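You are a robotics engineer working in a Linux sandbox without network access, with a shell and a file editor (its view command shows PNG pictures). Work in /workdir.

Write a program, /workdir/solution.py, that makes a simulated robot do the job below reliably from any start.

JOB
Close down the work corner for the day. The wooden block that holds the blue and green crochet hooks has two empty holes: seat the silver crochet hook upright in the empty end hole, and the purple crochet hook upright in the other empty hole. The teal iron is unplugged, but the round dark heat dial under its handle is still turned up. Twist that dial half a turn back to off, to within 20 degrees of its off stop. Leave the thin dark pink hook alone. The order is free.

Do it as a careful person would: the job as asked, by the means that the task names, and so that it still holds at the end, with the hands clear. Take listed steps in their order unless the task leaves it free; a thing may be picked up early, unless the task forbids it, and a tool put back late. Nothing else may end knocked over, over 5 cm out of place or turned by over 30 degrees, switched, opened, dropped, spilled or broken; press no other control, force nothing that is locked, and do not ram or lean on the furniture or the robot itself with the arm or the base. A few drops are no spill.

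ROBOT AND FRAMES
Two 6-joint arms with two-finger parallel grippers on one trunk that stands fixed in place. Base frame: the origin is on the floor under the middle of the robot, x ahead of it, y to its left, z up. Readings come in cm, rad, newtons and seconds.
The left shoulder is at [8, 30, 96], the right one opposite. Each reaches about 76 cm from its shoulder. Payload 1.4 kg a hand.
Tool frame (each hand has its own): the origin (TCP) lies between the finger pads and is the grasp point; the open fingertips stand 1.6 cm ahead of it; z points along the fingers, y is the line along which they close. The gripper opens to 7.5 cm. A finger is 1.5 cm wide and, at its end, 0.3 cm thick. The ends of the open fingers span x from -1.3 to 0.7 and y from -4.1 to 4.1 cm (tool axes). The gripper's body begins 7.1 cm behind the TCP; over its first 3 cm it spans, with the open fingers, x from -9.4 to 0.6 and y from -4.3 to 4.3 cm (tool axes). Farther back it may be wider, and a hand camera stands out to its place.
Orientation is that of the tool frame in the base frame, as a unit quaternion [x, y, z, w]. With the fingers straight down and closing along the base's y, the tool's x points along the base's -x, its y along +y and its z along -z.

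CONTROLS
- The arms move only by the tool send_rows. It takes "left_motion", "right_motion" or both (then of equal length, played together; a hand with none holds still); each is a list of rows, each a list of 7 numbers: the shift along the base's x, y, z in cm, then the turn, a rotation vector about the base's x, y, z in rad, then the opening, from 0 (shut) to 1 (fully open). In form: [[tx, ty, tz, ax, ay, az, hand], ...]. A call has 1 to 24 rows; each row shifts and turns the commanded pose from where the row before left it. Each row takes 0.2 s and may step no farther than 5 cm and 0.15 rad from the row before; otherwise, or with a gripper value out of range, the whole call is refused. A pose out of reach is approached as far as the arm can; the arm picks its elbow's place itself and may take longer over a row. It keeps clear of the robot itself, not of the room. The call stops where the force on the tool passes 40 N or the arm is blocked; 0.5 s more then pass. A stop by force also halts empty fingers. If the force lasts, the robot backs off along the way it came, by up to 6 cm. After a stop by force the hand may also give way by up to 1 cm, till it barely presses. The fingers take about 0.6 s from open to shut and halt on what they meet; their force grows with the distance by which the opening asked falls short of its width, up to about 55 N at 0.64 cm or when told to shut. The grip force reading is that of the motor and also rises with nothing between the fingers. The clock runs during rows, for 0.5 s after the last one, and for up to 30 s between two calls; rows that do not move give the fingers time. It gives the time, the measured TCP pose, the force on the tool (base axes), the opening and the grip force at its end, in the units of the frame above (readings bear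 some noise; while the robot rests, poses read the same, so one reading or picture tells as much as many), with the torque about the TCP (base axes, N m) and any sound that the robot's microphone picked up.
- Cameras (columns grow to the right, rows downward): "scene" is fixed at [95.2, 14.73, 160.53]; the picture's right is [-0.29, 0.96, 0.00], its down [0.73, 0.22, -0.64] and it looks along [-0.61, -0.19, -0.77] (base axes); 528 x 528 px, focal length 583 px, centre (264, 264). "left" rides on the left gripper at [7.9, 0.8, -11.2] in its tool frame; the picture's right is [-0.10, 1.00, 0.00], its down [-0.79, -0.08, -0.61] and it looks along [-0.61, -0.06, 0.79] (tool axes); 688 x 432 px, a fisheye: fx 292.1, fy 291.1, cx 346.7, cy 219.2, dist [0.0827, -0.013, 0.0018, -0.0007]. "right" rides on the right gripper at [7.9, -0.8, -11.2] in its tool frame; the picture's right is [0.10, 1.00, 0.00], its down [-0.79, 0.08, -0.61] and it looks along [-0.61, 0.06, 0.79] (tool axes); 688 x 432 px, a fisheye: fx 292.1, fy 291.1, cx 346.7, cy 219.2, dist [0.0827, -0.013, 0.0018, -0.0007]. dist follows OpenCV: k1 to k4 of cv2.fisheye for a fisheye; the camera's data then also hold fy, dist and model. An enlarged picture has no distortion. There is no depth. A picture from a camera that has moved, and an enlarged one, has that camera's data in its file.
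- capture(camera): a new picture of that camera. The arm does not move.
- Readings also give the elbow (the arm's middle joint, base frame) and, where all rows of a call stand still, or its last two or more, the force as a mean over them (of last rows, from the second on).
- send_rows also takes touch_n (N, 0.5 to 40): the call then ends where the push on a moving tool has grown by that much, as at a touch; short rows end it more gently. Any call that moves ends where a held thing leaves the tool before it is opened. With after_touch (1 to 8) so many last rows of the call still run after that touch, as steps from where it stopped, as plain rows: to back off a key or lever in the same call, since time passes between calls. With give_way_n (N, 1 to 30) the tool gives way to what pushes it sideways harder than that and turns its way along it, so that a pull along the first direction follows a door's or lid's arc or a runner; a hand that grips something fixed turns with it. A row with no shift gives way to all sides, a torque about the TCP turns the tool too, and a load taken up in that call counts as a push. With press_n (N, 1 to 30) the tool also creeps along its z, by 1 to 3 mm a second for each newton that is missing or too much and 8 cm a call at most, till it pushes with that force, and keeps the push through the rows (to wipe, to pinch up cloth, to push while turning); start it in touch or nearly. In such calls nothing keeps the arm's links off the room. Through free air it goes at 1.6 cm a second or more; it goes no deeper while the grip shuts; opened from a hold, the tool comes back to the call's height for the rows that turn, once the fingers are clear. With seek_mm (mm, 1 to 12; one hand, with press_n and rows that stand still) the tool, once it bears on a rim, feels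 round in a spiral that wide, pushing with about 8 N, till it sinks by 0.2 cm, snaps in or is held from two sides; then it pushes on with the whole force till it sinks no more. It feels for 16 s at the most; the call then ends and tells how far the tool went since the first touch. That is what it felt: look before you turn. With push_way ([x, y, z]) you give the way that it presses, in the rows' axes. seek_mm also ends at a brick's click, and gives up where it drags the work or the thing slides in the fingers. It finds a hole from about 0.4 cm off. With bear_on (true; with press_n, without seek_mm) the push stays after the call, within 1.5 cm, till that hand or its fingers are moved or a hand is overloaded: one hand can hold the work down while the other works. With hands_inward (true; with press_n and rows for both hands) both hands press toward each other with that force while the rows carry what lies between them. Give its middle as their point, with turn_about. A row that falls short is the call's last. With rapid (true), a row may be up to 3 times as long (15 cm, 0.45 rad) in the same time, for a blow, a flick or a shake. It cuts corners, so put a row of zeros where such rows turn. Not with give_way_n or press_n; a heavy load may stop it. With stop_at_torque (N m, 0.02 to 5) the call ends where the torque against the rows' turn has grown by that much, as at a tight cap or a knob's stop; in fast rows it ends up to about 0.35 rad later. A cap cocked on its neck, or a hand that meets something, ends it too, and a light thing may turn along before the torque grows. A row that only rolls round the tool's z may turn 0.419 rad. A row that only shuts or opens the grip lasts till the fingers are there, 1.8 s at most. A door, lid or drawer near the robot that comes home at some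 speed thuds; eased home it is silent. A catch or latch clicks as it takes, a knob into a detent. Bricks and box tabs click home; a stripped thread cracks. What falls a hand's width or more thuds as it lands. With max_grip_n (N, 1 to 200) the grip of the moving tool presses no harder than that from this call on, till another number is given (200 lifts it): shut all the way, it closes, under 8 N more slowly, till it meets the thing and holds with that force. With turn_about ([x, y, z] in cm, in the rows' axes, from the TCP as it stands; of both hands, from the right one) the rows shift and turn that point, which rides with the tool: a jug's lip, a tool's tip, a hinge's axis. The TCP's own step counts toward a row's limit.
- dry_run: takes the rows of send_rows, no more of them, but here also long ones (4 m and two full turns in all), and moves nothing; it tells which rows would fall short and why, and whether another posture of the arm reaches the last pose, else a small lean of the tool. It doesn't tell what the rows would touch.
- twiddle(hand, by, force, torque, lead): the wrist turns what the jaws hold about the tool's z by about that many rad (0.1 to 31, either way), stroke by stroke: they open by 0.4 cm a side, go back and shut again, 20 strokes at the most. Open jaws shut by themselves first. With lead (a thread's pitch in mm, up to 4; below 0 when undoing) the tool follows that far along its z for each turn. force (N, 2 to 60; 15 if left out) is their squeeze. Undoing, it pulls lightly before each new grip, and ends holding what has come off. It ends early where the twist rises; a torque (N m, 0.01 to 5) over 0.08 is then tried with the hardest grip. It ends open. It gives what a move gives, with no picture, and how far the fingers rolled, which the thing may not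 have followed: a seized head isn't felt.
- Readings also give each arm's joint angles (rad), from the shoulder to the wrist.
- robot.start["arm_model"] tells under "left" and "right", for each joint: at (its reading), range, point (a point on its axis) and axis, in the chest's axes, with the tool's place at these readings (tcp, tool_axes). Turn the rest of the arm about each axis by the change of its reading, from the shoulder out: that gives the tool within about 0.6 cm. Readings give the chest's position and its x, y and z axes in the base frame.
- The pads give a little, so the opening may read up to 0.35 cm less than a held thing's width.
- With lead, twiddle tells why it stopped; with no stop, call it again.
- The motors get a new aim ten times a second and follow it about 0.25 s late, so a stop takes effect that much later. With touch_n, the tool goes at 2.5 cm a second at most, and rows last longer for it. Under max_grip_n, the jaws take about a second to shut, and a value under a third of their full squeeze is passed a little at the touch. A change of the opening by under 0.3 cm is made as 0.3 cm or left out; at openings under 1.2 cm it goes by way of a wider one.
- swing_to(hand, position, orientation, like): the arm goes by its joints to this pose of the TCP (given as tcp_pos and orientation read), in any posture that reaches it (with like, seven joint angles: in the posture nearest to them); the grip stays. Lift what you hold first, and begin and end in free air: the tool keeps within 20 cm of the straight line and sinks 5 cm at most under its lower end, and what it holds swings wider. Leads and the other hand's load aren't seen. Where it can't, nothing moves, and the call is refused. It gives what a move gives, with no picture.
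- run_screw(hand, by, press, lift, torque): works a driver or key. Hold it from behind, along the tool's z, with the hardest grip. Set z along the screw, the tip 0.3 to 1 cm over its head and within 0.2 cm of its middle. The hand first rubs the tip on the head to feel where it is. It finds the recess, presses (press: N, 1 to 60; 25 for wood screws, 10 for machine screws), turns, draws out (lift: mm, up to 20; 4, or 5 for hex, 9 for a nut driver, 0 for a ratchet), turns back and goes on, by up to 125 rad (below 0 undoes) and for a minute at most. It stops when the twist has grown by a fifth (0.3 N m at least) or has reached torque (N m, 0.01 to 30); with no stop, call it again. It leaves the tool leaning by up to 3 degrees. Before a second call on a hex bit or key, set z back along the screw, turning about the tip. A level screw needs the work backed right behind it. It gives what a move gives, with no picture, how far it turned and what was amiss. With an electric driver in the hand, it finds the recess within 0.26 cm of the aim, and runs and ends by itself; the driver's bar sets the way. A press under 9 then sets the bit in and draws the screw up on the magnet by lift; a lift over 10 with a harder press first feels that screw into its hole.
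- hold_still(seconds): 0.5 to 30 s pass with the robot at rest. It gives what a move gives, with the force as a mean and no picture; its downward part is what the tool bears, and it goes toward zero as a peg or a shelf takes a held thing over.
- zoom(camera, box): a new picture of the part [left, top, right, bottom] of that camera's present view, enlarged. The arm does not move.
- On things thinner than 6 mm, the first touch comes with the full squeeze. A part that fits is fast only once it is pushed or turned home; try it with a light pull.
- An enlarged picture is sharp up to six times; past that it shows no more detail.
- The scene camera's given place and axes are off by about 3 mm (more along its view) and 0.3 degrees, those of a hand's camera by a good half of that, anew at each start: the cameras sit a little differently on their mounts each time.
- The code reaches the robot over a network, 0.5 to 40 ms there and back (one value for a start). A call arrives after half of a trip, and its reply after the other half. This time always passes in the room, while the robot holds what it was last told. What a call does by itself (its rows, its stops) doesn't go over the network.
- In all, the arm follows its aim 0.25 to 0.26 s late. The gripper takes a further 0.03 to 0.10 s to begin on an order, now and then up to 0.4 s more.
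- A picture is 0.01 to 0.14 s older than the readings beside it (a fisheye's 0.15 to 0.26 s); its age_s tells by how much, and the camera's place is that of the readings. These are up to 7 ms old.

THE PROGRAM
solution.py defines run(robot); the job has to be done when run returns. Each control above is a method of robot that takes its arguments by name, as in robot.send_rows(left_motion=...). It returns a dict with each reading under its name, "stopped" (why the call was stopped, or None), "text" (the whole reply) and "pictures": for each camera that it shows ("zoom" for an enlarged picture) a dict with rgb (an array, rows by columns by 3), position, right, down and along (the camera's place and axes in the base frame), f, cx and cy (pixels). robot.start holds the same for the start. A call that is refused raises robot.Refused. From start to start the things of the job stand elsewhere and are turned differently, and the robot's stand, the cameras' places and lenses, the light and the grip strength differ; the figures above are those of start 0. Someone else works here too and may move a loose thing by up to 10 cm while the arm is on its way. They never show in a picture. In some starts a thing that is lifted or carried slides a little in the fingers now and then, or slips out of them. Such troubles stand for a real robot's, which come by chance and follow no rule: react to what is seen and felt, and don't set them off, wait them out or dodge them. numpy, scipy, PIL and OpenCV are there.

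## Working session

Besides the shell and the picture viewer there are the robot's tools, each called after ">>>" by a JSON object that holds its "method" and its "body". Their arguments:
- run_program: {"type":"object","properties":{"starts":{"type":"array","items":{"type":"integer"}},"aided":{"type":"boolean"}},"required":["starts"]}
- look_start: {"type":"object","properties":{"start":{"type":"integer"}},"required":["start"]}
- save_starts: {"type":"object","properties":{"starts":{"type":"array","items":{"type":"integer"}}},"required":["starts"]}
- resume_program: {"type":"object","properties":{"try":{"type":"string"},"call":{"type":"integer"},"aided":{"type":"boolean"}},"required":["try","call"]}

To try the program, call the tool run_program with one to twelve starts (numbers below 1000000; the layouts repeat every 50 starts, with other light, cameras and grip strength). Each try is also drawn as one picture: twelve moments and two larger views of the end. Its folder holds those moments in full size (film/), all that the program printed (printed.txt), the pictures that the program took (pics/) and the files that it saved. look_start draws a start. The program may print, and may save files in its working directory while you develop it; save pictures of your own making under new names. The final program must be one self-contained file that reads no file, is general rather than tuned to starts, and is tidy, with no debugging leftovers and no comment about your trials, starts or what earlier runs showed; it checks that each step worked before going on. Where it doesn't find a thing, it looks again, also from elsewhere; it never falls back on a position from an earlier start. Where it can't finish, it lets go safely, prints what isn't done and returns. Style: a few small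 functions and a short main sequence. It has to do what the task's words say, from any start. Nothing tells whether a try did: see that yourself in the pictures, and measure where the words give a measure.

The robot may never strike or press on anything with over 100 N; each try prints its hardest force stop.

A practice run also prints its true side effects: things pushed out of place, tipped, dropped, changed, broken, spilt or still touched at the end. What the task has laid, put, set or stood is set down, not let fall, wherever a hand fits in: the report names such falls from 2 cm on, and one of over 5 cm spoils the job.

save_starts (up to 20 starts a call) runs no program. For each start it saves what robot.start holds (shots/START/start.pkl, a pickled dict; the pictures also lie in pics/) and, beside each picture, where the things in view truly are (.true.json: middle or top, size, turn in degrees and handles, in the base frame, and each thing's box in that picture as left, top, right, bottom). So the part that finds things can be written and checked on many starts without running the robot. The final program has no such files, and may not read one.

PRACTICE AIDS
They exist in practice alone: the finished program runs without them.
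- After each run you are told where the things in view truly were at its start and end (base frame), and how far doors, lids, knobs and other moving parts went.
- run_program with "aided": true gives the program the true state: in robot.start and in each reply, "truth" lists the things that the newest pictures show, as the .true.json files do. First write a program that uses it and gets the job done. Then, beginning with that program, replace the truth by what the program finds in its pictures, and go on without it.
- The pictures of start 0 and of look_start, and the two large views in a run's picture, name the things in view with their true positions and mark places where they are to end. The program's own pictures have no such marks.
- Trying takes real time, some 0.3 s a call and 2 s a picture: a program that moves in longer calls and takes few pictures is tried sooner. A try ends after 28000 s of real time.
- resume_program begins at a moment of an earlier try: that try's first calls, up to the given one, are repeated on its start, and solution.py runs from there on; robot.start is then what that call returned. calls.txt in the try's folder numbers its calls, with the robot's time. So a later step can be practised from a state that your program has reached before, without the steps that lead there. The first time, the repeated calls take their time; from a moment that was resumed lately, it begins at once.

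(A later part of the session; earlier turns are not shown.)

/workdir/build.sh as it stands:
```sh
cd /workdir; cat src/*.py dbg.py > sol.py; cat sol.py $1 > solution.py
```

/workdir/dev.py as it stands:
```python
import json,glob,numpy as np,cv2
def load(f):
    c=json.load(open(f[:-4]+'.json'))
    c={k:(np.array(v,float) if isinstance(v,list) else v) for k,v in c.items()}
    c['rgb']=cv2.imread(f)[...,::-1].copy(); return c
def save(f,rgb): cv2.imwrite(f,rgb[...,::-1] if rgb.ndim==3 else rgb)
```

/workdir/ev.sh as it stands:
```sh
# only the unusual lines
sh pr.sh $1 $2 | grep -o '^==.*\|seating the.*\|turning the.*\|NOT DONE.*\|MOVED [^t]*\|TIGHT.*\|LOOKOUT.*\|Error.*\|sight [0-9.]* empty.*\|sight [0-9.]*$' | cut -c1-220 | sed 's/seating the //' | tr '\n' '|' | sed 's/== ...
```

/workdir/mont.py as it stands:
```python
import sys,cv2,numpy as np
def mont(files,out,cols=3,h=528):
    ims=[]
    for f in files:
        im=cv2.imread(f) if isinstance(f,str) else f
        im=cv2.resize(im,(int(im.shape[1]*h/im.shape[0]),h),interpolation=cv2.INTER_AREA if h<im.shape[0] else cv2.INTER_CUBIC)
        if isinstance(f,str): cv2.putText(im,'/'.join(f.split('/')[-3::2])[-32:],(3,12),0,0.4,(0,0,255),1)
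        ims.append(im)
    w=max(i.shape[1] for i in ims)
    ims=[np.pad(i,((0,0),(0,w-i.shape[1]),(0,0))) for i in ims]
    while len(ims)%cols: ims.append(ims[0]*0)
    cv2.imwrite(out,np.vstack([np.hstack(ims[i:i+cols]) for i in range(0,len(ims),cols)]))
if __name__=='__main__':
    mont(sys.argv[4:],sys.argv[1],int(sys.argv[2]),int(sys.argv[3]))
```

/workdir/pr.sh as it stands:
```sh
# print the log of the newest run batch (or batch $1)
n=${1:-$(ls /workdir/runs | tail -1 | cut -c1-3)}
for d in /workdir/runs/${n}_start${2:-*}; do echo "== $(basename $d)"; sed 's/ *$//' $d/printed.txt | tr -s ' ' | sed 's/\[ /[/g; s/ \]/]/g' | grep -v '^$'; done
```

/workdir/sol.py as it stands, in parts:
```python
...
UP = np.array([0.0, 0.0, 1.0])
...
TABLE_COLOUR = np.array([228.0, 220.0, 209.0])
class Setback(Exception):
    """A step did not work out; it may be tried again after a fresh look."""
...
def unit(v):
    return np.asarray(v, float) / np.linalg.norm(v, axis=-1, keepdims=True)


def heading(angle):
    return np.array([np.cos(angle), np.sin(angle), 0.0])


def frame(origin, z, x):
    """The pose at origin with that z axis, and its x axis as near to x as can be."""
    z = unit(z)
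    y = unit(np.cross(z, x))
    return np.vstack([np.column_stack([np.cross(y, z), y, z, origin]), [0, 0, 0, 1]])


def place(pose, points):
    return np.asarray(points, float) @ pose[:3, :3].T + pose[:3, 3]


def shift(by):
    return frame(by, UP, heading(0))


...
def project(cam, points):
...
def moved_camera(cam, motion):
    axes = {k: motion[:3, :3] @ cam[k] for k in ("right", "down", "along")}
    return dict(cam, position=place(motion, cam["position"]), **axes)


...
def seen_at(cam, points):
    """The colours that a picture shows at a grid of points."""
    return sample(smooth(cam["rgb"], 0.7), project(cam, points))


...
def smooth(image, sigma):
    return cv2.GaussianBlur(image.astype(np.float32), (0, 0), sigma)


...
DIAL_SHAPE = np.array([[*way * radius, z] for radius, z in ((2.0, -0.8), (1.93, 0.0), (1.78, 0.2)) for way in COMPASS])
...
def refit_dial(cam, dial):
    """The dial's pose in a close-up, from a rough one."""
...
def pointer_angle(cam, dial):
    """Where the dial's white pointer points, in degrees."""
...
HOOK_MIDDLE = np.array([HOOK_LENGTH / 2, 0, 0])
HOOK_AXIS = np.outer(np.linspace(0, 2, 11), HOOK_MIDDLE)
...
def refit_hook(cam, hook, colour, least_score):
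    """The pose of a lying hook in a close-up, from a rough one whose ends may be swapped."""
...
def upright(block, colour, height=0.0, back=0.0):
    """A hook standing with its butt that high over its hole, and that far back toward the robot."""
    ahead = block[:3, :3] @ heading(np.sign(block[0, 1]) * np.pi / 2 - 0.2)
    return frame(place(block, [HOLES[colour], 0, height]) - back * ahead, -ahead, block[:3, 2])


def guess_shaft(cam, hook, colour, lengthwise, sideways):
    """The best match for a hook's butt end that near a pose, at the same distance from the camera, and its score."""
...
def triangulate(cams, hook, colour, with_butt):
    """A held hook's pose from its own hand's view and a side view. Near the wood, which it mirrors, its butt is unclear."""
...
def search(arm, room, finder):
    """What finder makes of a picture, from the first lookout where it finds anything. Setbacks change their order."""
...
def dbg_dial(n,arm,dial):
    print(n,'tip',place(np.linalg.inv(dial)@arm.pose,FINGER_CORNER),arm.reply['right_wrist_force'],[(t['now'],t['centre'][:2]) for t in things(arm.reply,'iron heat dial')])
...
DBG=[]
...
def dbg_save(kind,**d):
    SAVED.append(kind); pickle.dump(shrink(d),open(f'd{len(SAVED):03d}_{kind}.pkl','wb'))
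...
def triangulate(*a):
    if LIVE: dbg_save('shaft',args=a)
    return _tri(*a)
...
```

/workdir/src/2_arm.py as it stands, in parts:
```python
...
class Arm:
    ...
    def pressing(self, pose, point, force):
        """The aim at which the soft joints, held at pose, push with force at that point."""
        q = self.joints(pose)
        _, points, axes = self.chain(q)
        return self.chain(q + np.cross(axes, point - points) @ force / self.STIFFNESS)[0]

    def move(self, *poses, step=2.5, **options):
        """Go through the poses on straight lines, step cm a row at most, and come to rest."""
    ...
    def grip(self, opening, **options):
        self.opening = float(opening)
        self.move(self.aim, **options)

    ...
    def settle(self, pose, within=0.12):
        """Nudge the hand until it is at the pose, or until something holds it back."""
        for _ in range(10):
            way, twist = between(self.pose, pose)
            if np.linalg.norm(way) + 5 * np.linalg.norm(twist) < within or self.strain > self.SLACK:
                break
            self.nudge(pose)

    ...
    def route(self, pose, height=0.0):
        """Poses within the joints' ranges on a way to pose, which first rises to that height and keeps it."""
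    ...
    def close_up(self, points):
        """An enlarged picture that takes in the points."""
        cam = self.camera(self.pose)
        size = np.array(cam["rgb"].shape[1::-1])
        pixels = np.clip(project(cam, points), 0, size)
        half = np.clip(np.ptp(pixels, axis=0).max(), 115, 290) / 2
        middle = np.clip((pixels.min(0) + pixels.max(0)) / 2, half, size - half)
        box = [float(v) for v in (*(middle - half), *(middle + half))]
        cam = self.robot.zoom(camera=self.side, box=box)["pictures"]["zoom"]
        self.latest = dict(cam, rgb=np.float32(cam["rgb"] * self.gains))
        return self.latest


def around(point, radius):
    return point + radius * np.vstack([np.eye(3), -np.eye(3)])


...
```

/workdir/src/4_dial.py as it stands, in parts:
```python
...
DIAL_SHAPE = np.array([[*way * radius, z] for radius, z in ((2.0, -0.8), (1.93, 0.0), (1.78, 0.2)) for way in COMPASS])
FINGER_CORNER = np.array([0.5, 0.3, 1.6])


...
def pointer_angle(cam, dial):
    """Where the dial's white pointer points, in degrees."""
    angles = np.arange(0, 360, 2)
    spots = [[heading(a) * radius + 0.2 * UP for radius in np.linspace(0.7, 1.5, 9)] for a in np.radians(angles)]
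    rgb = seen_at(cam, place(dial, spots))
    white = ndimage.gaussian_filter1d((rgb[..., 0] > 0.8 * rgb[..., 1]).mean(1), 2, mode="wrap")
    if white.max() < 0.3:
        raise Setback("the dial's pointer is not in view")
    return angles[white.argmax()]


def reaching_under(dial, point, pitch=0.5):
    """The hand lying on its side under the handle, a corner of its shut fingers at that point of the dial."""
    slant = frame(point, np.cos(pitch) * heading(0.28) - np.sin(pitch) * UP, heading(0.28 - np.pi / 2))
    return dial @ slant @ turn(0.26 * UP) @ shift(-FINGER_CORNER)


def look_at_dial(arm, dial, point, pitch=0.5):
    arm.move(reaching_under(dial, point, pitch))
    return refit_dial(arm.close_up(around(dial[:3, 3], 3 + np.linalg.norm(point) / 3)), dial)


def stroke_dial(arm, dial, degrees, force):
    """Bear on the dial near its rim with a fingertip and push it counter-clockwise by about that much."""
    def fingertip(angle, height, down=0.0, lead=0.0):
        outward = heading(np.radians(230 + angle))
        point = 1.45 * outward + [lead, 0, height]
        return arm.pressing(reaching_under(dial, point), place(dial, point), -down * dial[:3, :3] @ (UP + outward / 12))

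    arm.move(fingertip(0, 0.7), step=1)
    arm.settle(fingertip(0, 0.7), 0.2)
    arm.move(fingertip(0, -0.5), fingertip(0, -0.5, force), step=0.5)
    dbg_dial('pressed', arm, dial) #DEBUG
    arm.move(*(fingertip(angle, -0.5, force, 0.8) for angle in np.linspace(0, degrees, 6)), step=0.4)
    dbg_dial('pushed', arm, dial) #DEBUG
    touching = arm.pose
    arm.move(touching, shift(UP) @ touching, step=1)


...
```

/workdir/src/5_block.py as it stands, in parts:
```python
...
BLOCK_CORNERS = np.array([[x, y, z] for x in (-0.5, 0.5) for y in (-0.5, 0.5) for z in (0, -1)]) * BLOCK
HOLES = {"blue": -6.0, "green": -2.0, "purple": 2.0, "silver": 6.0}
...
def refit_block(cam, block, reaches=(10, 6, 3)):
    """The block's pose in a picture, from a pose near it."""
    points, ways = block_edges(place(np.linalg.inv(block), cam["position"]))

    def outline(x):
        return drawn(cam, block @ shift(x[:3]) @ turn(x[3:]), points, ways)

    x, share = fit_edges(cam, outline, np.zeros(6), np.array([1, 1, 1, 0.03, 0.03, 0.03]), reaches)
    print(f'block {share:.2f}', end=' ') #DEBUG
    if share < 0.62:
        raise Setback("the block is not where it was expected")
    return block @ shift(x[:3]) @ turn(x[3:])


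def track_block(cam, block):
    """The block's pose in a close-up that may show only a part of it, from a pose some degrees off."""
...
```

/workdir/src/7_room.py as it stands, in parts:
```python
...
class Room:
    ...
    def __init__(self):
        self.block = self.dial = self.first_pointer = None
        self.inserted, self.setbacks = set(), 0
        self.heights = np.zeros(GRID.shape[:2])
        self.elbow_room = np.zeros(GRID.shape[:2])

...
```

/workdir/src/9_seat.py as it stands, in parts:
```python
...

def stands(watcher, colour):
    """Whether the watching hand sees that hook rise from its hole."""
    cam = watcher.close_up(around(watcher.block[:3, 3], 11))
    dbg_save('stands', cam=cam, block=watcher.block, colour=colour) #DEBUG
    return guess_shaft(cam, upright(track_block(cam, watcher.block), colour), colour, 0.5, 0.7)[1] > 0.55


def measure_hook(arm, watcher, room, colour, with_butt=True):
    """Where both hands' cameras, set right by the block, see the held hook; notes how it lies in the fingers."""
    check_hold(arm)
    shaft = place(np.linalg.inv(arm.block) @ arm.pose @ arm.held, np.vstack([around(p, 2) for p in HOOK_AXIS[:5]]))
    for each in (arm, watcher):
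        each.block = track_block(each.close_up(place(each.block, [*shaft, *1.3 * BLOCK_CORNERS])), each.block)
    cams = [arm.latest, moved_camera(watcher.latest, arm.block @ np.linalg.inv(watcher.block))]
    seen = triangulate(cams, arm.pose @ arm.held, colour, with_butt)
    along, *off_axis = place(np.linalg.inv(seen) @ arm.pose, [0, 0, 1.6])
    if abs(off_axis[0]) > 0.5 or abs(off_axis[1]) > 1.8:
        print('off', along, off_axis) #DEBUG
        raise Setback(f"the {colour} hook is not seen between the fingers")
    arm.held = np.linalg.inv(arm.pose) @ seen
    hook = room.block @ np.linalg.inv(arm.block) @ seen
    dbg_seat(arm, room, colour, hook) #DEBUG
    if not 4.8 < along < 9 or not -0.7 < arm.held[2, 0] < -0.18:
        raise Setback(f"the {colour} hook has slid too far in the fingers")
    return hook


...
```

```bash
cd /workdir && for b in 020 021 022; do sh pr.sh $b | grep -o 'block [0-9.]\+' | cut -d' ' -f2; done | sort | uniq -c | awk '{printf "%s:%s ",$2,$1}'; echo; cat > t19.py <<'E'
from sol import *
import sol,glob,re,sys
from dev import load
from mont import mont
ims=[]
for run in sorted(glob.glob('runs/02[23]_*')):
    txt=open(run+'/printed.txt').read()
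    xy=eval(re.search(r'turned 0.*?(\[[-0-9., ]*\])\)\]',txt).group(1))
    first=sorted(glob.glob(run+'/pics/*_left.png'))[1]
    dial=frame([*xy,82.4],UP,heading(0)); out=[]
    w=load(sorted(glob.glob(run+'/pics/*_right.png'))[1]); rgb=smooth(w['rgb'],2).reshape(-1,3); rgb=rgb[rgb.max(1)<245]
    gains=TABLE_COLOUR / np.median(rgb[rgb.min(1) >= np.percentile(rgb.min(1), 88)], axis=0)
    for f in sorted(glob.glob(run+'/pics/*_zoom.png')):
        if f>first: break
        cam=load(f); cam['rgb']=np.float32(cam['rgb']*gains)
        try: dial=refit_dial(cam,dial); a=pointer_angle(cam,dial)
        except Setback as e: out.append(str(e)); continue
        spots=[[heading(np.radians(b))*r+0.2*UP for r in np.linspace(.7,1.5,9)] for b in range(0,360,2)]
        c=seen_at(cam,place(dial,spots))
        out.append(f"{a}:{np.median(c[a//2,:,0]):.0f}/{np.median(c[...,1]):.0f}")
        if 'start6' in run and f[-12:-9] in('023','052','123','131'):
            im=cam['rgb'].clip(0,255).astype(np.uint8)[...,::-1].copy()
            for q in project(cam,place(dial,DIAL_SHAPE)): cv2.circle(im,tuple(np.round(q).astype(int).tolist()),1,(0,0,255),-1)
            for q in project(cam,place(dial,spots[a//2])): cv2.circle(im,tuple(np.round(q).astype(int).tolist()),2,(0,255,0),-1)
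            ims.append(im); fc=cam['rgb'][680,300]
    print(run[5:],*out)
print(fc)
mont(ims,'my/a.png',4,470)
E
python t19.py
```

```text
0.26:1 0.33:1 0.50:1 0.52:1 0.74:3 0.75:2 0.76:2 0.77:3 0.78:1 0.79:2 0.80:4 0.81:2 0.82:1 0.85:2 0.86:4 0.87:6 0.88:7 0.89:13 0.90:19 0.91:10 0.92:20 0.93:19 0.94:31 0.95:45 0.96:39 0.97:36 0.98:14 0.99:4 
022_start1 266:187/101 266:168/93 264:168/79 326:109/81 32:102/74 88:104/76
022_start2 268:158/87 266:155/85 264:164/80 298:137/77 350:100/81 36:104/78 78:152/81 88:156/81
022_start27 266:193/104 266:188/105 264:183/96 0:105/99 88:180/103
022_start4 266:162/90 264:155/89 262:164/79 340:105/79 62:133/78 86:110/77
022_start5 268:143/79 266:147/82 264:150/71 328:92/69 46:115/77 88:120/64
023_start10 268:157/88 266:159/88 264:158/86 344:102/87 64:125/76 86:138/77
023_start19 266:142/76 266:148/80 264:147/72 346:71/70 88:134/76
023_start2 268:158/87 266:154/85 264:164/79 296:137/76 350:97/78 32:94/74 72:150/84 88:131/71
023_start22 266:159/86 264:172/93 262:149/84 348:109/87 54:126/82 84:144/80
023_start25 268:154/83 266:142/78 264:149/73 290:118/68 2:92/78 86:141/74
023_start6 268:172/91 266:170/93 266:167/84 302:148/94 306:146/102 350:114/99 8:111/101 12:125/105 16:138/104 12:127/101 6:122/104 2:114/97 2:113/94 2:127/93 88:50/94
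023_start7 266:151/83 264:161/89 262:147/76 20:88/73 86:131/78
023_start8 262:162/94 262:162/89 260:148/70 14:93/77 84:152/83
[48.49 46.6  42.91]
```

View /workdir/my/a.png

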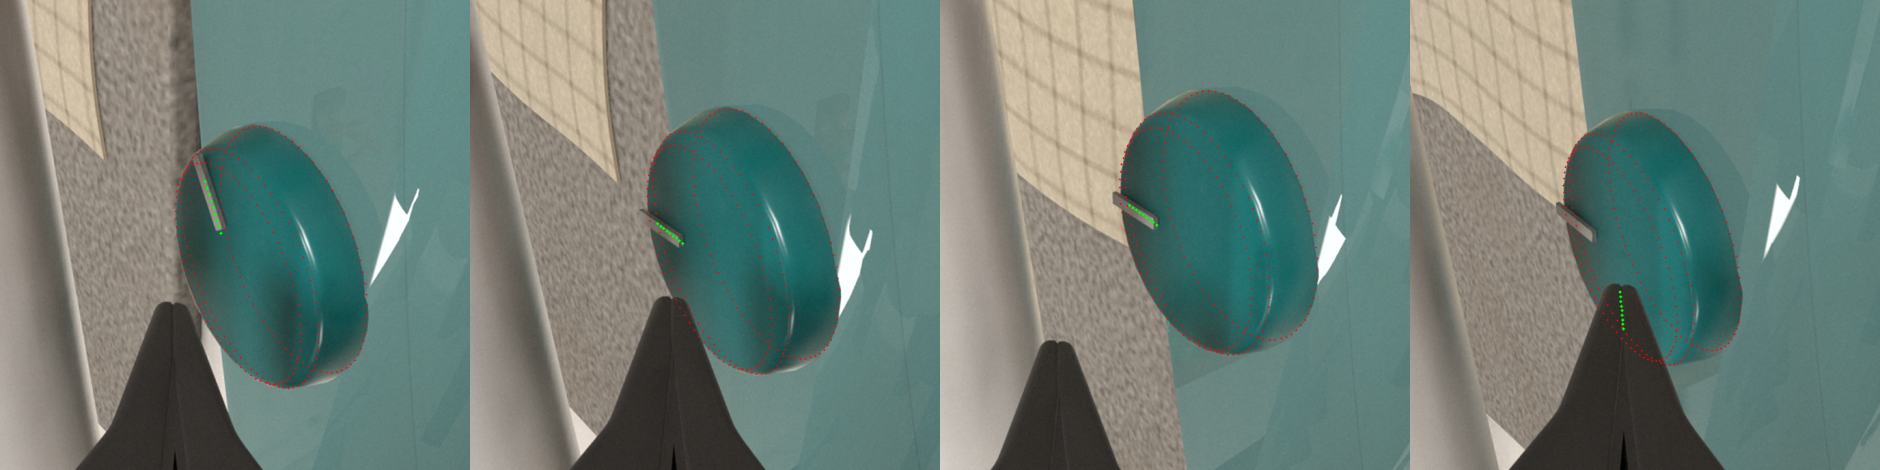

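```bash
cd /workdir && python - <<'E'
import re
def sub(f,a,b):
    s=open(f).read(); assert s.count(a)==1,(f,a,s.count(a)); open(f,'w').write(s.replace(a,b))
sub('src/2_arm.py','half = np.clip(np.ptp(pixels, axis=0).max(), 115, 290) / 2','half = np.maximum(np.ptp(pixels, axis=0), 115) / 2')
f='src/4_dial.py'
sub(f,'''    rgb = seen_at(cam, place(dial, spots))
    white = ndimage.gaussian_filter1d((rgb[..., 0] > 0.8 * rgb[..., 1]).mean(1), 2, mode="wrap")
''','''    red, green, _ = np.moveaxis(seen_at(cam, place(dial, spots)), -1, 0)
    white = ndimage.gaussian_filter1d((red > 0.8 * np.maximum(green, np.median(green))).mean(1), 2, mode="wrap")
''')
s=open(f).read()
s=s[:s.index('def stroke_dial')]+'''def fingertip(arm, dial, degrees, height, force=0.0, lead=0.0):
    """The aim that has the fingertip that far along a stroke near the dial's rim, bearing down with that force."""
    outward = heading(np.radians(230 + degrees))
    point = 1.45 * outward + [lead, 0, height]
    return arm.pressing(reaching_under(dial, point), place(dial, point), -force * dial[:3, :3] @ (UP + outward / 12))


def stroke_dial(arm, dial, degrees, force):
    """Bear on the dial's top with a fingertip and push it counter-clockwise by about that much.

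    A fingertip that sinks too deep is on the rounded rim: the dial is farther from the camera than it looked.
    """
    away, farther = unit(dial[:3, 3] - arm.latest["position"]), 0.1
    for _ in range(5):
        dial = shift(farther * away) @ dial
        arm.move(fingertip(arm, dial, 0, 0.7), step=1)
        arm.settle(fingertip(arm, dial, 0, 0.7), 0.2)
        arm.move(fingertip(arm, dial, 0, -0.5), fingertip(arm, dial, 0, -0.5, force), step=0.5)
        dbg_dial('pressed', arm, dial) #DEBUG
        depth = -place(np.linalg.inv(dial) @ arm.pose, FINGER_CORNER)[2]
        on_top, farther = depth < 0.5, min(depth - 0.25, 0.4)
        if on_top:
            arm.move(*(fingertip(arm, dial, part, -0.5, force, 0.8) for part in np.linspace(0, degrees, 6)), step=0.4)
            dbg_dial('pushed', arm, dial) #DEBUG
        arm.move(arm.pose, shift(max(depth + 0.6, 1) * UP) @ arm.pose, step=1)
        if on_top:
            return
    raise Setback("the fingertip does not find the dial's top")


def turn_dial_off(arm, room):
    """Stroke the dial until its pointer has gone half way round from where it was first seen."""
    def turn_seen():
        room.dial_at_first = room.dial_at_first or (dial[:2, 3], pointer_angle(arm.latest, dial))
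        return (pointer_angle(arm.latest, dial) - room.dial_at_first[1] + 90) % 360 - 90

    dial, turned = search(arm, room, guess_dial), -90
    room.dial = dial
    arm.grip(0, max_grip_n=20)
    arm.move(*arm.route(reaching_under(dial, *DIAL_VIEWS["far"])), step=5)
    try:
        dial = look_at_dial(arm, look_at_dial(arm, dial, "far"), "near")
        for force in (5, 5, 5, 6, 6, 7, 7, 8, 8):
            dial = look_at_dial(arm, dial, "close")
            before, turned = turned, turn_seen()
            dbg_dial(f'turned {turned}', arm, dial) #DEBUG
            if turned > 174 or 166 < turned < before + 5:
                dial = look_at_dial(arm, dial, "near")
                print('turned finally', turn_seen()) #DEBUG
                if 166 < turn_seen() < 200:
                    return
            elif np.linalg.norm(dial[:2, 3] - room.dial_at_first[0]) > 2.8:
                raise Setback("the iron slides on the table")
            else:
                stroke_dial(arm, dial, min(190 - turned, 75), force)
        raise Setback("the dial does not follow the fingertip")
    finally:
        arm.move(reaching_under(dial, *DIAL_VIEWS["far"]))


'''
open(f,'w').write(s)
sub(f,'''def look_at_dial(arm, dial, point, pitch=0.5):
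    arm.move(''','''def look_at_dial(arm, dial, view):
    point, pitch = DIAL_VIEWS[view]
    arm.move(''')
sub(f,'''FINGER_CORNER = np.array([0.5, 0.3, 1.6])
''','''DIAL_VIEWS = {"far": ([-12, -3, 11], 0.85), "near": ([-5, -1.5, 4], 0.65), "close": ([-1.8, -1, 2], 0.5)}
FINGER_CORNER = np.array([0.5, 0.3, 1.6])
''')
sub('src/7_room.py','self.first_pointer','self.dial_at_first')
sub('src/5_block.py','share < 0.62','share < 0.68')
f='src/9_seat.py'
sub(f,'''def stands(watcher, colour):
    """Whether the watching hand sees that hook rise from its hole."""
    cam = watcher.close_up(around(watcher.block[:3, 3], 11))
    dbg_save('stands', cam=cam, block=watcher.block, colour=colour) #DEBUG
    return guess_shaft(cam, upright(track_block(cam, watcher.block), colour), colour, 0.5, 0.7)[1] > 0.55
''','''def sight_block(arm, points):
    """A close-up of the block and these points of its frame, a wider one if need be; notes where it shows the block."""
    for margin in (1.4, 2, 3):
        with suppress(Setback):
            arm.block = track_block(arm.close_up(place(arm.block, [*points, *margin * BLOCK_CORNERS])), arm.block)
            return arm.latest
    raise Setback(f"the {arm.side} hand does not see the block")


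def stands(watcher, colour):
    """Whether the watching hand sees that hook rise from its hole."""
    cam = sight_block(watcher, [[HOLES[colour], 0, 9]])
    dbg_save('stands', cam=cam, block=watcher.block, colour=colour) #DEBUG
    return guess_shaft(cam, upright(watcher.block, colour), colour, 0.5, 0.7)[1] > 0.55
''')
sub(f,'''    for each in (arm, watcher):
        each.block = track_block(each.close_up(place(each.block, [*shaft, *1.3 * BLOCK_CORNERS])), each.block)
    cams = [arm.latest, moved_camera(watcher.latest, arm.block @ np.linalg.inv(watcher.block))]
''','''    own_view, side_view = sight_block(arm, shaft), sight_block(watcher, shaft)
    cams = [own_view, moved_camera(side_view, arm.block @ np.linalg.inv(watcher.block))]
''')
E
sh build.sh; python -c "import sol"
```

```text
(no output)
```

>>> {"method": "run_program", "body": {"starts": [6,7,19,25,2], "aided": true}}

```text
start 6: the program ran to its end; ended at 318 s after 245 calls; force stops 0; side effects: none; picture: runs/025_start6/film.png
truly, at the start (base frame, cm): iron heat dial middle [53.0, -22.5, 81.9], turned to 180.0 degrees (shut 0.0, open 270.0); crochet hook middle [44.9, 10.4, 74.4], turned -76.0 degrees; fourth hook slot top [62.0, 9.0, 75.0], turned -90.0 degrees; crochet hook middle [58.6, 37.6, 74.4], turned -6.0 degrees; third hook slot top [62.0, 13.0, 75.0], turned -90.0 degrees; iron middle [53.0, -21.0, 81.6], turned -90.0 degrees; yarn scale tare button middle [43.4, 43.5, 75.9], slid to -0.0 (shut 0.0, open 0.2); crochet hook middle [62.0, 21.0, 82.5], turned 9.0 degrees; crochet hook middle [61.5, 17.5, 82.4], turned 136.0 degrees; yarn scale middle [52.0, 49.0, 74.9], turned -90.0 degrees; hook stand middle [62.0, 15.0, 76.7], turned -90.0 degrees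; bead bowl middle [73.0, 31.0, 76.6], turned -90.0 degrees; cotton lining middle [79.5, -25.4, 75.3], its own corners [[69.6, -14.7, 75.3], [68.5, -34.1, 75.3], [88.1, -35.4, 75.7], [89.3, -16.0, 75.3]], 100% lying open; granny square middle [75.0, 47.0, 74.3], its own corners [[67.1, 50.0, 74.3], [72.0, 39.1, 74.3], [82.9, 44.0, 74.3], [78.0, 54.9, 74.3]], 100% lying open; felt pressing mat middle [79.0, -19.5, 74.6], turned -90.0 degrees; crochet hook middle [78.0, 13.0, 74.2], turned -90.0 degrees
truly, at the end (base frame, cm): iron heat dial middle [53.0, -22.5, 81.9], turned to 0.7 degrees (shut 0.0, open 270.0); crochet hook middle [61.9, 9.1, 82.5], turned -155.0 degrees; fourth hook slot top [62.0, 9.0, 75.0], turned -90.0 degrees; crochet hook middle [61.8, 13.1, 82.5], turned 59.0 degrees; third hook slot top [62.0, 13.0, 75.0], turned -90.0 degrees; iron middle [53.0, -21.0, 81.6], turned -90.0 degrees; crochet hook middle [61.4, 17.5, 82.4], turned 136.0 degrees; crochet hook middle [62.0, 21.0, 82.5], turned -134.0 degrees
truly, parts that move: iron heat dial turns from 0 (shut) to 270 (open) degrees: 180 at the start, -0 to 180.2 on the way, 0.7 at the end; yarn scale tare button slides from 0 (shut) to 2 (open) mm: -0 at the start, -0 to -0 on the way, -0 at the end

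start 7: the program ran to its end; ended at 329 s after 264 calls; force stops 0; side effects: none; picture: runs/025_start7/film.png
truly, at the start (base frame, cm): iron heat dial middle [43.0, -27.5, 81.9], turned to 180.0 degrees (shut 0.0, open 270.0); crochet hook middle [34.1, -2.0, 74.4], turned -45.0 degrees; fourth hook slot top [52.0, 4.0, 75.0], turned -90.0 degrees; crochet hook middle [43.5, 26.2, 74.4], turned -131.0 degrees; third hook slot top [52.0, 8.0, 75.0], turned -90.0 degrees; iron middle [43.0, -26.0, 81.6], turned -90.0 degrees; yarn scale tare button middle [33.4, 38.5, 75.9], slid to -0.0 (shut 0.0, open 0.2); yarn scale middle [42.0, 44.0, 74.9], turned -90.0 degrees; crochet hook middle [52.0, 16.0, 82.5], turned 9.0 degrees; crochet hook middle [51.5, 12.5, 82.4], turned 136.0 degrees; hook stand middle [52.0, 10.0, 76.7], turned -90.0 degrees; bead bowl middle [63.0, 26.0, 76.6], turned -90.0 degrees; granny square middle [65.0, 42.0, 74.3], its own corners [[57.1, 45.0, 74.3], [62.0, 34.1, 74.3], [72.9, 39.0, 74.3], [68.0, 49.9, 74.3]], 100% lying open; cotton lining middle [69.5, -30.4, 75.3], its own corners [[59.6, -19.7, 75.3], [58.5, -39.1, 75.3], [78.1, -40.4, 75.7], [79.3, -21.0, 75.3]], 100% lying open; felt pressing mat middle [69.0, -24.5, 74.6], turned -90.0 degrees; crochet hook middle [68.0, 8.0, 74.2], turned -90.0 degrees
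truly, at the end (base frame, cm): iron heat dial middle [43.2, -27.5, 81.9], turned to 0.6 degrees (shut 0.0, open 270.0); crochet hook middle [52.1, 4.0, 82.5], turned 143.0 degrees; fourth hook slot top [52.1, 4.0, 75.0], turned -90.0 degrees; crochet hook middle [52.2, 8.1, 82.5], turned 54.0 degrees; third hook slot top [52.0, 8.0, 75.0], turned -90.0 degrees; iron middle [43.2, -26.0, 81.6], turned -90.0 degrees; crochet hook middle [51.5, 12.5, 82.4], turned 136.0 degrees; crochet hook middle [52.0, 16.0, 82.5], turned -113.0 degrees; yarn scale tare button middle [33.4, 38.5, 75.9], slid to -0.0 (shut 0.0, open 0.2); hook stand middle [52.0, 10.0, 76.7], turned -90.0 degrees
truly, parts that move: iron heat dial turns from 0 (shut) to 270 (open) degrees: 180 at the start, -0 to 180 on the way, 0.6 at the end; yarn scale tare button slides from 0 (shut) to 2 (open) mm: -0 at the start, -0 to -0 on the way, -0 at the end

start 19: the program ran to its end; ended at 313 s after 266 calls; force stops 0; side effects: none; picture: runs/025_start19/film.png
truly, at the start (base frame, cm): iron heat dial middle [48.0, -22.5, 81.9], turned to 180.0 degrees (shut 0.0, open 270.0); crochet hook middle [44.8, 4.4, 74.4], turned -42.0 degrees; fourth hook slot top [57.0, 9.0, 75.0], turned -90.0 degrees; crochet hook middle [48.0, 26.7, 74.4], turned 89.0 degrees; third hook slot top [57.0, 13.0, 75.0], turned -90.0 degrees; iron middle [48.0, -21.0, 81.6], turned -90.0 degrees; yarn scale tare button middle [38.4, 43.5, 75.9], slid to -0.0 (shut 0.0, open 0.2); crochet hook middle [57.0, 21.0, 82.5], turned 9.0 degrees; crochet hook middle [56.5, 17.5, 82.4], turned 136.0 degrees; yarn scale middle [47.0, 49.0, 74.9], turned -90.0 degrees; hook stand middle [57.0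, 15.0, 76.7], turned -90.0 degrees; bead bowl middle [68.0, 31.0, 76.6], turned -90.0 degrees; granny square middle [70.0, 47.0, 74.3], its own corners [[62.1, 50.0, 74.3], [67.0, 39.1, 74.3], [77.9, 44.0, 74.3], [73.0, 54.9, 74.3]], 100% lying open; cotton lining middle [74.5, -25.4, 75.3], its own corners [[64.6, -14.7, 75.3], [63.5, -34.1, 75.3], [83.1, -35.4, 75.7], [84.3, -16.0, 75.3]], 100% lying open; felt pressing mat middle [74.0, -19.5, 74.6], turned -90.0 degrees; crochet hook middle [73.0, 13.0, 74.2], turned -90.0 degrees
truly, at the end (base frame, cm): iron heat dial middle [48.0, -22.5, 81.9], turned to 0.7 degrees (shut 0.0, open 270.0); crochet hook middle [57.1, 9.1, 82.5], turned -147.0 degrees; fourth hook slot top [57.0, 9.0, 75.0], turned -90.0 degrees; crochet hook middle [57.2, 13.1, 82.5], turned 53.0 degrees; third hook slot top [57.0, 13.0, 75.0], turned -90.0 degrees; iron middle [48.0, -21.0, 81.6], turned -90.0 degrees; crochet hook middle [56.5, 17.6, 82.4], turned 136.0 degrees; crochet hook middle [57.0, 21.0, 82.5], turned -77.0 degrees; hook stand middle [57.0, 15.0, 76.7], turned -90.0 degrees; yarn scale tare button middle [38.4, 43.5, 75.9], slid to -0.0 (shut 0.0, open 0.2)
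truly, parts that move: iron heat dial turns from 0 (shut) to 270 (open) degrees: 180 at the start, 0 to 180 on the way, 0.7 at the end; yarn scale tare button slides from 0 (shut) to 2 (open) mm: -0 at the start, -0 to -0 on the way, -0 at the end

start 25: the program ran to its end; ended at 289 s after 235 calls; force stops 0; side effects: none; picture: runs/025_start25/film.png
truly, at the start (base frame, cm): iron heat dial middle [53.0, -17.5, 81.9], turned to 180.0 degrees (shut 0.0, open 270.0); crochet hook middle [43.7, 15.6, 74.4], turned -115.0 degrees; fourth hook slot top [62.0, 14.0, 75.0], turned -90.0 degrees; crochet hook middle [55.0, 31.7, 74.4], turned 87.0 degrees; third hook slot top [62.0, 18.0, 75.0], turned -90.0 degrees; iron middle [53.0, -16.0, 81.6], turned -90.0 degrees; yarn scale tare button middle [43.4, 48.5, 75.9], slid to -0.0 (shut 0.0, open 0.2); crochet hook middle [62.0, 26.0, 82.5], turned 9.0 degrees; crochet hook middle [61.5, 22.5, 82.4], turned 136.0 degrees; hook stand middle [62.0, 20.0, 76.7], turned -90.0 degrees; yarn scale middle [52.0, 54.0, 74.9], turned -90.0 degrees; bead bowl middle [73.0, 36.0, 76.6], turned -90.0 degrees; crochet hook middle [78.0, 18.0, 74.2], turned -90.0 degrees; cotton lining middle [79.5, -20.4, 75.3], its own corners [[69.6, -9.7, 75.3], [68.5, -29.1, 75.3], [88.1, -30.4, 75.7], [89.3, -11.0, 75.3]], 100% lying open; granny square middle [75.0, 52.0, 74.3], its own corners [[67.1, 55.0, 74.3], [72.0, 44.1, 74.3], [82.9, 49.0, 74.3], [78.0, 59.9, 74.3]], 100% lying open; felt pressing mat middle [79.0, -14.5, 74.6], turned -90.0 degrees
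truly, at the end (base frame, cm): iron heat dial middle [53.0, -17.5, 81.9], turned to 0.6 degrees (shut 0.0, open 270.0); crochet hook middle [61.8, 13.9, 82.5], turned 66.0 degrees; fourth hook slot top [62.0, 14.0, 75.0], turned -90.0 degrees; crochet hook middle [62.0, 18.0, 82.5], turned 48.0 degrees; third hook slot top [62.0, 18.0, 75.0], turned -90.0 degrees; iron middle [53.0, -16.0, 81.6], turned -90.0 degrees; crochet hook middle [61.4, 22.5, 82.4], turned 136.0 degrees; crochet hook middle [62.0, 26.0, 82.5], turned -124.0 degrees
truly, parts that move: iron heat dial turns from 0 (shut) to 270 (open) degrees: 180 at the start, -0 to 180 on the way, 0.6 at the end; yarn scale tare button slides from 0 (shut) to 2 (open) mm: -0 at the start, -0 to -0 on the way, -0 at the end

start 2: the program ran to its end; ended at 347 s after 274 calls; force stops 0; side effects: none; picture: runs/025_start2/film.png
truly, at the start (base frame, cm): iron heat dial middle [43.0, -22.5, 81.9], turned to 180.0 degrees (shut 0.0, open 270.0); crochet hook middle [33.4, 10.7, 74.4], turned 155.0 degrees; fourth hook slot top [52.0, 9.0, 75.0], turned -90.0 degrees; crochet hook middle [47.5, 34.0, 74.4], turned -6.0 degrees; third hook slot top [52.0, 13.0, 75.0], turned -90.0 degrees; iron middle [43.0, -21.0, 81.6], turned -90.0 degrees; crochet hook middle [52.0, 21.0, 82.5], turned 9.0 degrees; crochet hook middle [51.5, 17.5, 82.4], turned 136.0 degrees; yarn scale tare button middle [33.4, 43.5, 75.9], slid to -0.0 (shut 0.0, open 0.2); hook stand middle [52.0, 15.0, 76.7], turned -90.0 degrees; yarn scale middle [42.0, 49.0, 74.9], turned -90.0 degrees; bead bowl middle [63.0, 31.0, 76.6], turned -90.0 degrees; cotton lining middle [69.5, -25.4, 75.3], its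 own corners [[59.6, -14.7, 75.3], [58.5, -34.1, 75.3], [78.1, -35.4, 75.7], [79.3, -16.0, 75.3]], 100% lying open; granny square middle [65.0, 47.0, 74.3], its own corners [[57.1, 50.0, 74.3], [62.0, 39.1, 74.3], [72.9, 44.0, 74.3], [68.0, 54.9, 74.3]], 100% lying open; felt pressing mat middle [69.0, -19.5, 74.6], turned -90.0 degrees; crochet hook middle [68.0, 13.0, 74.2], turned -90.0 degrees
truly, at the end (base frame, cm): iron heat dial middle [43.2, -22.5, 81.9], turned to 0.6 degrees (shut 0.0, open 270.0); crochet hook middle [51.8, 9.2, 82.5], turned -129.0 degrees; fourth hook slot top [52.0, 9.0, 75.0], turned -90.0 degrees; crochet hook middle [52.0, 13.1, 82.5], turned 54.0 degrees; third hook slot top [52.0, 13.0, 75.0], turned -90.0 degrees; iron middle [43.2, -21.0, 81.6], turned -90.0 degrees; crochet hook middle [51.5, 17.5, 82.4], turned 136.0 degrees; crochet hook middle [52.0, 21.0, 82.5], turned -124.0 degrees; hook stand middle [52.0, 15.0, 76.7], turned -90.0 degrees; yarn scale tare button middle [33.4, 43.5, 75.9], slid to -0.0 (shut 0.0, open 0.2)
truly, parts that move: iron heat dial turns from 0 (shut) to 270 (open) degrees: 180 at the start, -0 to 180.2 on the way, 0.6 at the end; yarn scale tare button slides from 0 (shut) to 2 (open) mm: -0 at the start, -0 to -0 on the way, -0 at the end
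```

```bash
cd /workdir && cat > dl.sh <<'E'
sh pr.sh $1 $2 | grep '^==\|^pressed\|^turned' | sed 's/^pressed tip \[[^ ]* [^ ]* \([^]]*\)\].*/p\1/; s/^turned \([0-9-]*\) tip.*/T\1/; s/turned finally /F/' | tr '\n' ' ' | sed 's/==/\n==/g'; echo
E
sh dl.sh; sh ev.sh; sh pr.sh | grep -o 'block [0-9.]\+' | cut -d' ' -f2 | sort | uniq -c | awk '{printf "%s:%s ",$2,$1}'; echo; sh pr.sh | grep -o 'err \[.*\]' | tr -d '[]' | awk '{for(i=2;i<=4;i++){s[i]+=$i*$i; a=$i<0?-$i:$i; if(a>m[i])m[i]=a};n++} END{for(i=2;i<=4;i++)print sqrt(s[i]/n),m[i]}'
cat > t20.py <<'E'
from sol import *
import pickle,glob,io,contextlib,sys
from multiprocessing import Pool
def one(f):
    d=pickle.load(open(f,'rb')); o=io.StringIO()
    with contextlib.redirect_stdout(o): h=refit_hook(d['cam'],d['guess'],'silver',-9)
    m=place(h,HOOK_MIDDLE)
    return f,float(o.getvalue().split()[-1]),np.linalg.norm((m-d['true']['centre'])[:2]),(m-d['block'][:3,3])[:2],(np.degrees(np.arctan2(h[1,0],h[0,0]))-d['true']['yaw']+180)%360-180
R=Pool(4).map(one,sorted(glob.glob('runs/02[3-9]_*/d*_cand.pkl')))
print('true',sorted((r[1],round(r[4])) for r in R if r[2]<3.5))
for r in sorted([r for r in R if r[2]>=3.5],key=lambda r:-r[1])[:10]: print(r[0][5:],r[1],r[3])
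E
python t20.py
```

```text
== 025_start19 T0 p-0.12 T100 p-0.12 T182 F184 
== 025_start2 T0 p-0.23 T34 p-0.49 T86 p-0.53 p-0.26 T156 p-0.63 p-0.24 T182 F184 
== 025_start25 T0 p-0.31 T86 p-0.41 T156 p-0.37 T182 F184 
== 025_start6 T0 p-0.69 p-0.4 T76 p-0.71 p-0.44 T144 p-0.73 p-0.45 T182 F184 
== 025_start7 T0 p-0.2 T114 p-0.12 T184 F184 

== 025_start19|sight 0.15 empty? False|sight 0.26 empty? False|sight 0.93|
== 025_start2|sight 0.17 empty? False|sight 0.27 empty? False|sight 0.99|
== 025_start25|sight 0.16 empty? False|MOVED silver [43.7, 15.6, 74.4] [49.2, 17.9, 74.4] |silver hook: the silver hook has moved|sight 0.26 empty? False|sight 1.01|
== 025_start6|TIGHT WAY [2.7, 2.0, 1.5, 3.3, 2.0, 0.7]|sight 0.19 empty? False|sight 0.25 empty? False|sight 0.92|
== 025_start7|sight 0.16 empty? False|sight 0.26 empty? False|sight 0.98|
0.43:1 0.53:1 0.78:1 0.83:1 0.84:1 0.87:3 0.88:3 0.89:4 0.90:6 0.91:4 0.92:13 0.93:10 0.94:11 0.95:33 0.96:19 0.97:14 0.98:19 0.99:3 
0.0754861 0.2
0.0900411 0.38
0.294713 0.93
true [(0.53, -3), (0.53, 3), (0.54, -3), (0.55, -6), (0.56, -6), (0.57, -3), (0.57, -3), (0.6, 2), (0.61, 0), (0.62, 2), (0.63, -6), (0.63, -3), (0.63, -1), (0.63, 1), (0.64, -8), (0.64, -8), (0.64, -3), (0.64, -2), (0.64, -1), (0.64, 1), (0.64, 3), (0.64, 3), (0.65, -3), (0.65, -3), (0.65, -2), (0.66, -7), (0.66, -3), (0.66, 0), (0.66, 1), (0.67, -3)]
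023_start7/d073_cand.pkl 0.44 [-16.11  37.52]
025_start19/d032_cand.pkl 0.42 [22.91  5.54]
025_start7/d028_cand.pkl 0.42 [-16.17  37.65]
025_start7/d032_cand.pkl 0.42 [-19.69  42.85]
023_start19/d044_cand.pkl 0.41 [19.06 10.25]
023_start7/d111_cand.pkl 0.41 [-14.23  37.25]
023_start10/d034_cand.pkl 0.4 [-19.48  36.17]
023_start10/d039_cand.pkl 0.4 [-19.48  36.31]
023_start19/d039_cand.pkl 0.4 [19.96 10.22]
023_start2/d022_cand.pkl 0.4 [-14.66  37.73]
```

```bash
cd /workdir && sh pr.sh | grep '^==\|err \|sunk .* of 5' | sed 's/sight /s/g; s/block /b/g; s/ true .* err/ err/; s/^\(-\?[0-9]\.[0-9] \)\+//' | cut -c1-150 | head -70
```

```text
== 025_start19
b0.90 b0.96 s1.28 s1.31 butt [-10.93 0.91 1.46] ax [0.07 0.1] grip [6.61 0.01 0.16] err [-0.12 -0.11 0.25]
b0.89 b0.95 s1.33 s1.22 butt [0.12 -1.32 2.87] ax [-0.02 0.] grip [6.13 0.01 0.25] err [0.06 0.02 0.62]
b0.88 b0.95 s1.34 s1.13 butt [0.22 -0.41 2.88] ax [-0.01 -0.] grip [5.96 0.01 0.09] err [-0.01 -0.11 0.93]
b0.94 b0.93 s1.20 s1.08 butt [0.16 0.17 0.65] ax [0. -0.01] grip [5.96 0.02 0.3] err [0.08 -0.05 0.8]
b0.97 b0.94 s1.22 s1.09 butt [-0.08 0.2 0.75] ax [0. -0.] grip [5.96 0. 0.23] err [0.03 -0.02 0.8]
b0.99 b0.95 s1.17 s1.08 butt [-0.02 0.09 0.87] ax [0. -0.] grip [5.96 -0. 0.23] err [0.09 -0.04 0.82]
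held up [-4.2, 1.4, 3.8] sunk 4.74 of 5.17 [0.2 -0.02 -4.67]
b0.95 b0.95 s1.15 s1.31 butt [-11.67 1.26 1.89] ax [0.1 0.06] grip [6.23 -0.06 0.09] err [-0.16 0.11 0.09]
b0.96 b0.92 s1.20 s1.33 butt [0.18 -1.8 2.58] ax [-0.01 0.02] grip [6.08 -0.03 0.36] err [0.07 0.07 0.13]
b0.97 b0.91 s1.22 s1.38 butt [0.16 0.28 2.39] ax [-0. -0.01] grip [6.04 -0.02 0.26] err [0.03 -0.01 0.14]
b0.98 b0.87 s1.23 s1.28 butt [-0.23 0.13 0.68] ax [0.03 -0.01] grip [6.04 0. 0.3] err [0.06 -0.02 0.13]
b0.95 b0.88 s1.15 s1.23 butt [0.15 -0.08 0.78] ax [-0.02 0.02] grip [6.04 -0.05 0.28] err [0.01 -0.01 0.13]
b0.98 b0.87 s1.19 s1.24 butt [-0.04 0.18 0.78] ax [-0. -0.01] grip [6.04 -0.02 0.29] err [0.02 0.01 0.13]
b0.98 b0.87 s1.21 s1.30 butt [0.06 -0.14 1.03] ax [-0.01 0.] grip [6.04 0. 0.26] err [0.03 -0.03 0.18]
b0.95 b0.89 s1.20 s1.26 butt [0.05 0.01 0.89] ax [-0. 0.] grip [6.04 -0.05 0.24] err [0.02 0.02 0.14]
sunk 5.08 of 5.19 [-0.01 -0.07 -5.08]
== 025_start2
b0.53 b0.43 b0.96 b0.96 s1.33 s1.28 butt [-11.25 2.23 2.43] ax [0.05 -0.01] grip [6.32 -0.13 0.01] err [-0.07 -0.38 0.27]
b0.98 b0.95 s1.28 s1.35 butt [0.14 -0.63 2.51] ax [-0.01 0.02] grip [6.26 -0.14 -0.01] err [0.09 -0.05 0.16]
b0.96 b0.95 s1.35 s1.27 butt [-0.06 0.08 2.09] ax [0.01 -0.01] grip [6.32 -0.14 -0.05] err [0.1 -0.08 0.14]
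b0.94 b0.95 s1.17 s1.15 butt [0.13 -0.06 0.75] ax [-0.01 0.01] grip [6.32 -0.13 -0.03] err [0.09 -0. 0.1]
b0.95 b0.95 s1.16 s1.10 butt [0.09 0.11 0.75] ax [-0. 0.] grip [6.32 -0.14 -0.03] err [0.06 -0.07 0.1]
b0.98 b0.95 s1.18 s1.12 butt [-0.1 -0.06 0.85] ax [0. 0.] grip [6.32 -0.14 -0.03] err [0.04 -0.05 0.1]
sunk 5.22 of 5.15 [0. 0.01 -5.22]
b0.92 b0.95 s1.15 s1.26 butt [-10.94 2.27 3.07] ax [0.01 0.04] grip [6.34 -0.18 -0.1] err [-0.19 -0.08 0.12]
b0.95 b0.92 s1.17 s1.40 butt [-0.31 -0.62 2.44] ax [-0. -0.] grip [6.13 -0.16 -0.16] err [0.02 0.04 0.19]
b0.93 b0.92 s1.20 s1.40 butt [-0.02 -0.15 2.42] ax [-0. -0.] grip [6.18 -0.16 -0.16] err [0.07 0.03 0.17]
b0.95 b0.91 s1.11 s1.27 butt [0.12 0.12 0.86] ax [-0.01 0.01] grip [6.18 -0.15 -0.05] err [0.03 0.08 0.21]
b0.98 b0.92 s1.18 s1.27 butt [-0.01 0.09 0.74] ax [0. -0.] grip [6.18 -0.13 -0.04] err [-0.01 0.06 0.19]
sunk 4.94 of 5.04 [-0.04 0.1 -4.94]
== 025_start25
b0.94 b0.97 s1.31 s1.27 butt [-10.62 1.24 1.99] ax [0.08 0.] grip [5.92 -0.02 0.28] err [-0.14 -0.2 0.22]
b0.96 b0.95 s1.29 s1.28 butt [0.2 -0.65 2.66] ax [-0.02 0.02] grip [5.83 -0.06 0.26] err [-0. -0.01 0.2]
b0.98 b0.94 s1.31 s1.21 butt [-0.17 -0.18 2.27] ax [0.02 -0.01] grip [5.77 -0.02 0.33] err [-0.01 -0.04 0.22]
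b0.95 b0.93 s1.23 s1.03 butt [-0.05 0.18 0.53] ax [-0. -0.] grip [5.77 -0. 0.3] err [0.04 -0.03 0.28]
b0.98 b0.93 s1.22 s1.05 butt [-0.04 0.17 0.7] ax [-0. 0.] grip [5.77 -0.01 0.3] err [-0.05 -0. 0.15]
b0.96 b0.92 s1.22 s1.06 butt [0. -0.05 0.84] ax [0.01 -0.] grip [5.77 -0.03 0.31] err [0.04 -0.06 0.19]
sunk 5.23 of 5.14 [-0.04 -0.04 -5.23]
b0.78 b0.95 s1.19 s1.33 butt [-10.73 1.68 1.46] ax [0.02 -0.] grip [6.62 -0.13 0.09] err [-0.11 0.12 0.11]
b0.95 b0.92 s1.11 s1.37 butt [0.18 -0.48 2.58] ax [-0. 0.01] grip [6.29 -0.04 0.22] err [0.07 0. 0.13]
b0.98 b0.89 s1.07 s1.28 butt [-0.06 0.17 0.59] ax [0. 0.] grip [6.29 -0.07 0.3] err [0.05 -0.01 0.24]
b0.97 b0.90 s1.09 s1.27 butt [0.12 0.14 0.87] ax [0. 0.] grip [6.29 -0.1 0.33] err [0.02 0.07 0.22]
b0.96 b0.90 s1.10 s1.27 butt [-0.09 -0.07 0.74] ax [0. -0.] grip [6.28 -0.08 0.36] err [0.02 0.01 0.19]
sunk 5.04 of 5.04 [-0.08 0.04 -5.04]
== 025_start6
b0.95 b0.97 s1.39 s1.28 butt [-10.86 3.44 3.96] ax [0.03 -0.03] grip [6.39 0.02 0.65] err [-0.08 -0.21 0.2]
b0.95 b0.95 s1.41 s1.29 butt [0.23 0.23 2.59] ax [-0.01 0.] grip [6.37 0.02 0.66] err [0.04 -0.03 0.14]
b0.96 b0.92 s1.22 s1.09 butt [-0.06 0.02 0.62] ax [0. 0.01] grip [6.37 0.02 0.63] err [-0.04 -0.03 0.17]
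b0.98 b0.95 s1.33 s1.23 butt [-11.17 3.45 4.4] ax [-0. -0.03] grip [6.08 0.01 0.16] err [-0.11 0.06 0.05]
b0.98 b0.90 s1.35 s1.32 butt [0.22 0.04 2.64] ax [-0. 0.02] grip [5.93 -0.04 0.35] err [0.01 0.11 0.09]
b0.88 b0.84 s1.25 s1.21 butt [-0.23 0.17 0.31] ax [0.03 0.02] grip [5.93 -0.16 0.32] err [0.16 0.22 0.16]
b0.96 b0.89 s1.32 s1.19 butt [0.02 0. 0.87] ax [-0.02 -0.03] grip [5.93 0. 0.27] err [0.04 0.07 0.11]
sunk 5.13 of 5.17 [-0.12 0.03 -5.13]
== 025_start7
b0.94 b0.97 s1.35 s1.31 butt [-10.46 2.54 3.28] ax [-0.03 0.02] grip [5.92 -0.06 0.08] err [-0.04 -0.13 0.22]
b0.99 b0.96 s1.27 s1.38 butt [-0.22 -0.8 2.55] ax [-0.01 0.01] grip [5.88 -0.06 0.03] err [0.08 -0.03 0.1]
b0.95 b0.95 s1.29 s1.33 butt [-0.02 0.05 2.41] ax [0.01 -0.] grip [5.83 -0.1 -0.03] err [0.03 0.03 0.16]
b0.93 b0.95 s1.14 s1.13 butt [0.11 0.09 0.76] ax [-0. -0.01] grip [5.83 -0.1 0.02] err [-0.03 -0.07 0.21]
b0.97 b0.95 s1.12 s1.13 butt [-0.1 -0.21 0.87] ax [-0. 0.] grip [5.83 -0.1 0.04] err [-0. 0.01 0.22]
b0.97 b0.95 s1.18 s1.13 butt [0.05 0.09 0.86] ax [0.01 0.] grip [5.83 -0.08 0.04] err [0.08 -0. 0.21]
sunk 4.99 of 5.16 [0.05 -0.07 -4.99]
b0.83 b0.95 s1.17 s1.24 butt [-10.9 2.37 2.82] ax [-0.03 0.02] grip [6.45 -0.12 -0.08] err [-0.2 0.03 0.07]
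b0.92 b0.92 s1.15 s1.39 butt [-0.06 -0.59 2.5] ax [-0. 0.] grip [6.29 -0.1 -0.04] err [-0.04 0.04 0.15]
b0.96 b0.91 s1.18 s1.40 butt [-0.09 -0.12 2.27] ax [0.01 -0.01] grip [6.24 -0.11 -0.02] err [0.01 0.04 0.22]
b0.98 b0.90 s1.13 s1.24 butt [0.18 0.21 0.88] ax [-0. 0.] grip [6.24 -0.07 0.09] err [-0.06 0.04 0.23]
b0.98 b0.92 s1.16 s1.27 butt [-0.04 0.02 0.85] ax [-0. -0.] grip [6.24 -0.04 0.04] err [-0.05 -0.01 0.2]
sunk 5.13 of 5.15 [0.02 0.04 -5.13]
```

```bash
cd /workdir && cat > t21.py <<'E'
from sol import *
import sol,pickle,glob,sys
from mont import mont
def show(f,half=130):
    a=pickle.load(open(f,'rb'))['args']; out=[]
    DBG[:]=[]
    with suppress(Setback): triangulate(*a)
    for i,cam in enumerate(a[0]):
        im=cam['rgb'][...,::-1].copy()
        for B,c in ((a[1],(0,0,255)),(DBG[i] if DBG else None,(0,255,0))):
            if B is not None:
                for q in project(cam,place(B,HOOK_AXIS[:4])): cv2.circle(im,tuple(np.round(q).astype(int).tolist()),1,c,-1)
        u,v=np.clip(project(cam,place(a[1],[2,0,0])),half,688-half).astype(int)
        out.append(im[v-half:v+half,u-half:u+half])
    return out
if __name__=='__main__':
    mont(sum([show(f) for f in sorted(glob.glob('runs/025_start19/d*_shaft.pkl'))[:3]],[]),'my/a.png',6,320)
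E
python t21.py
```

```text
sight 1.28 sight 1.31 sight 1.33 sight 1.22 sight 1.34 sight 1.13 
```

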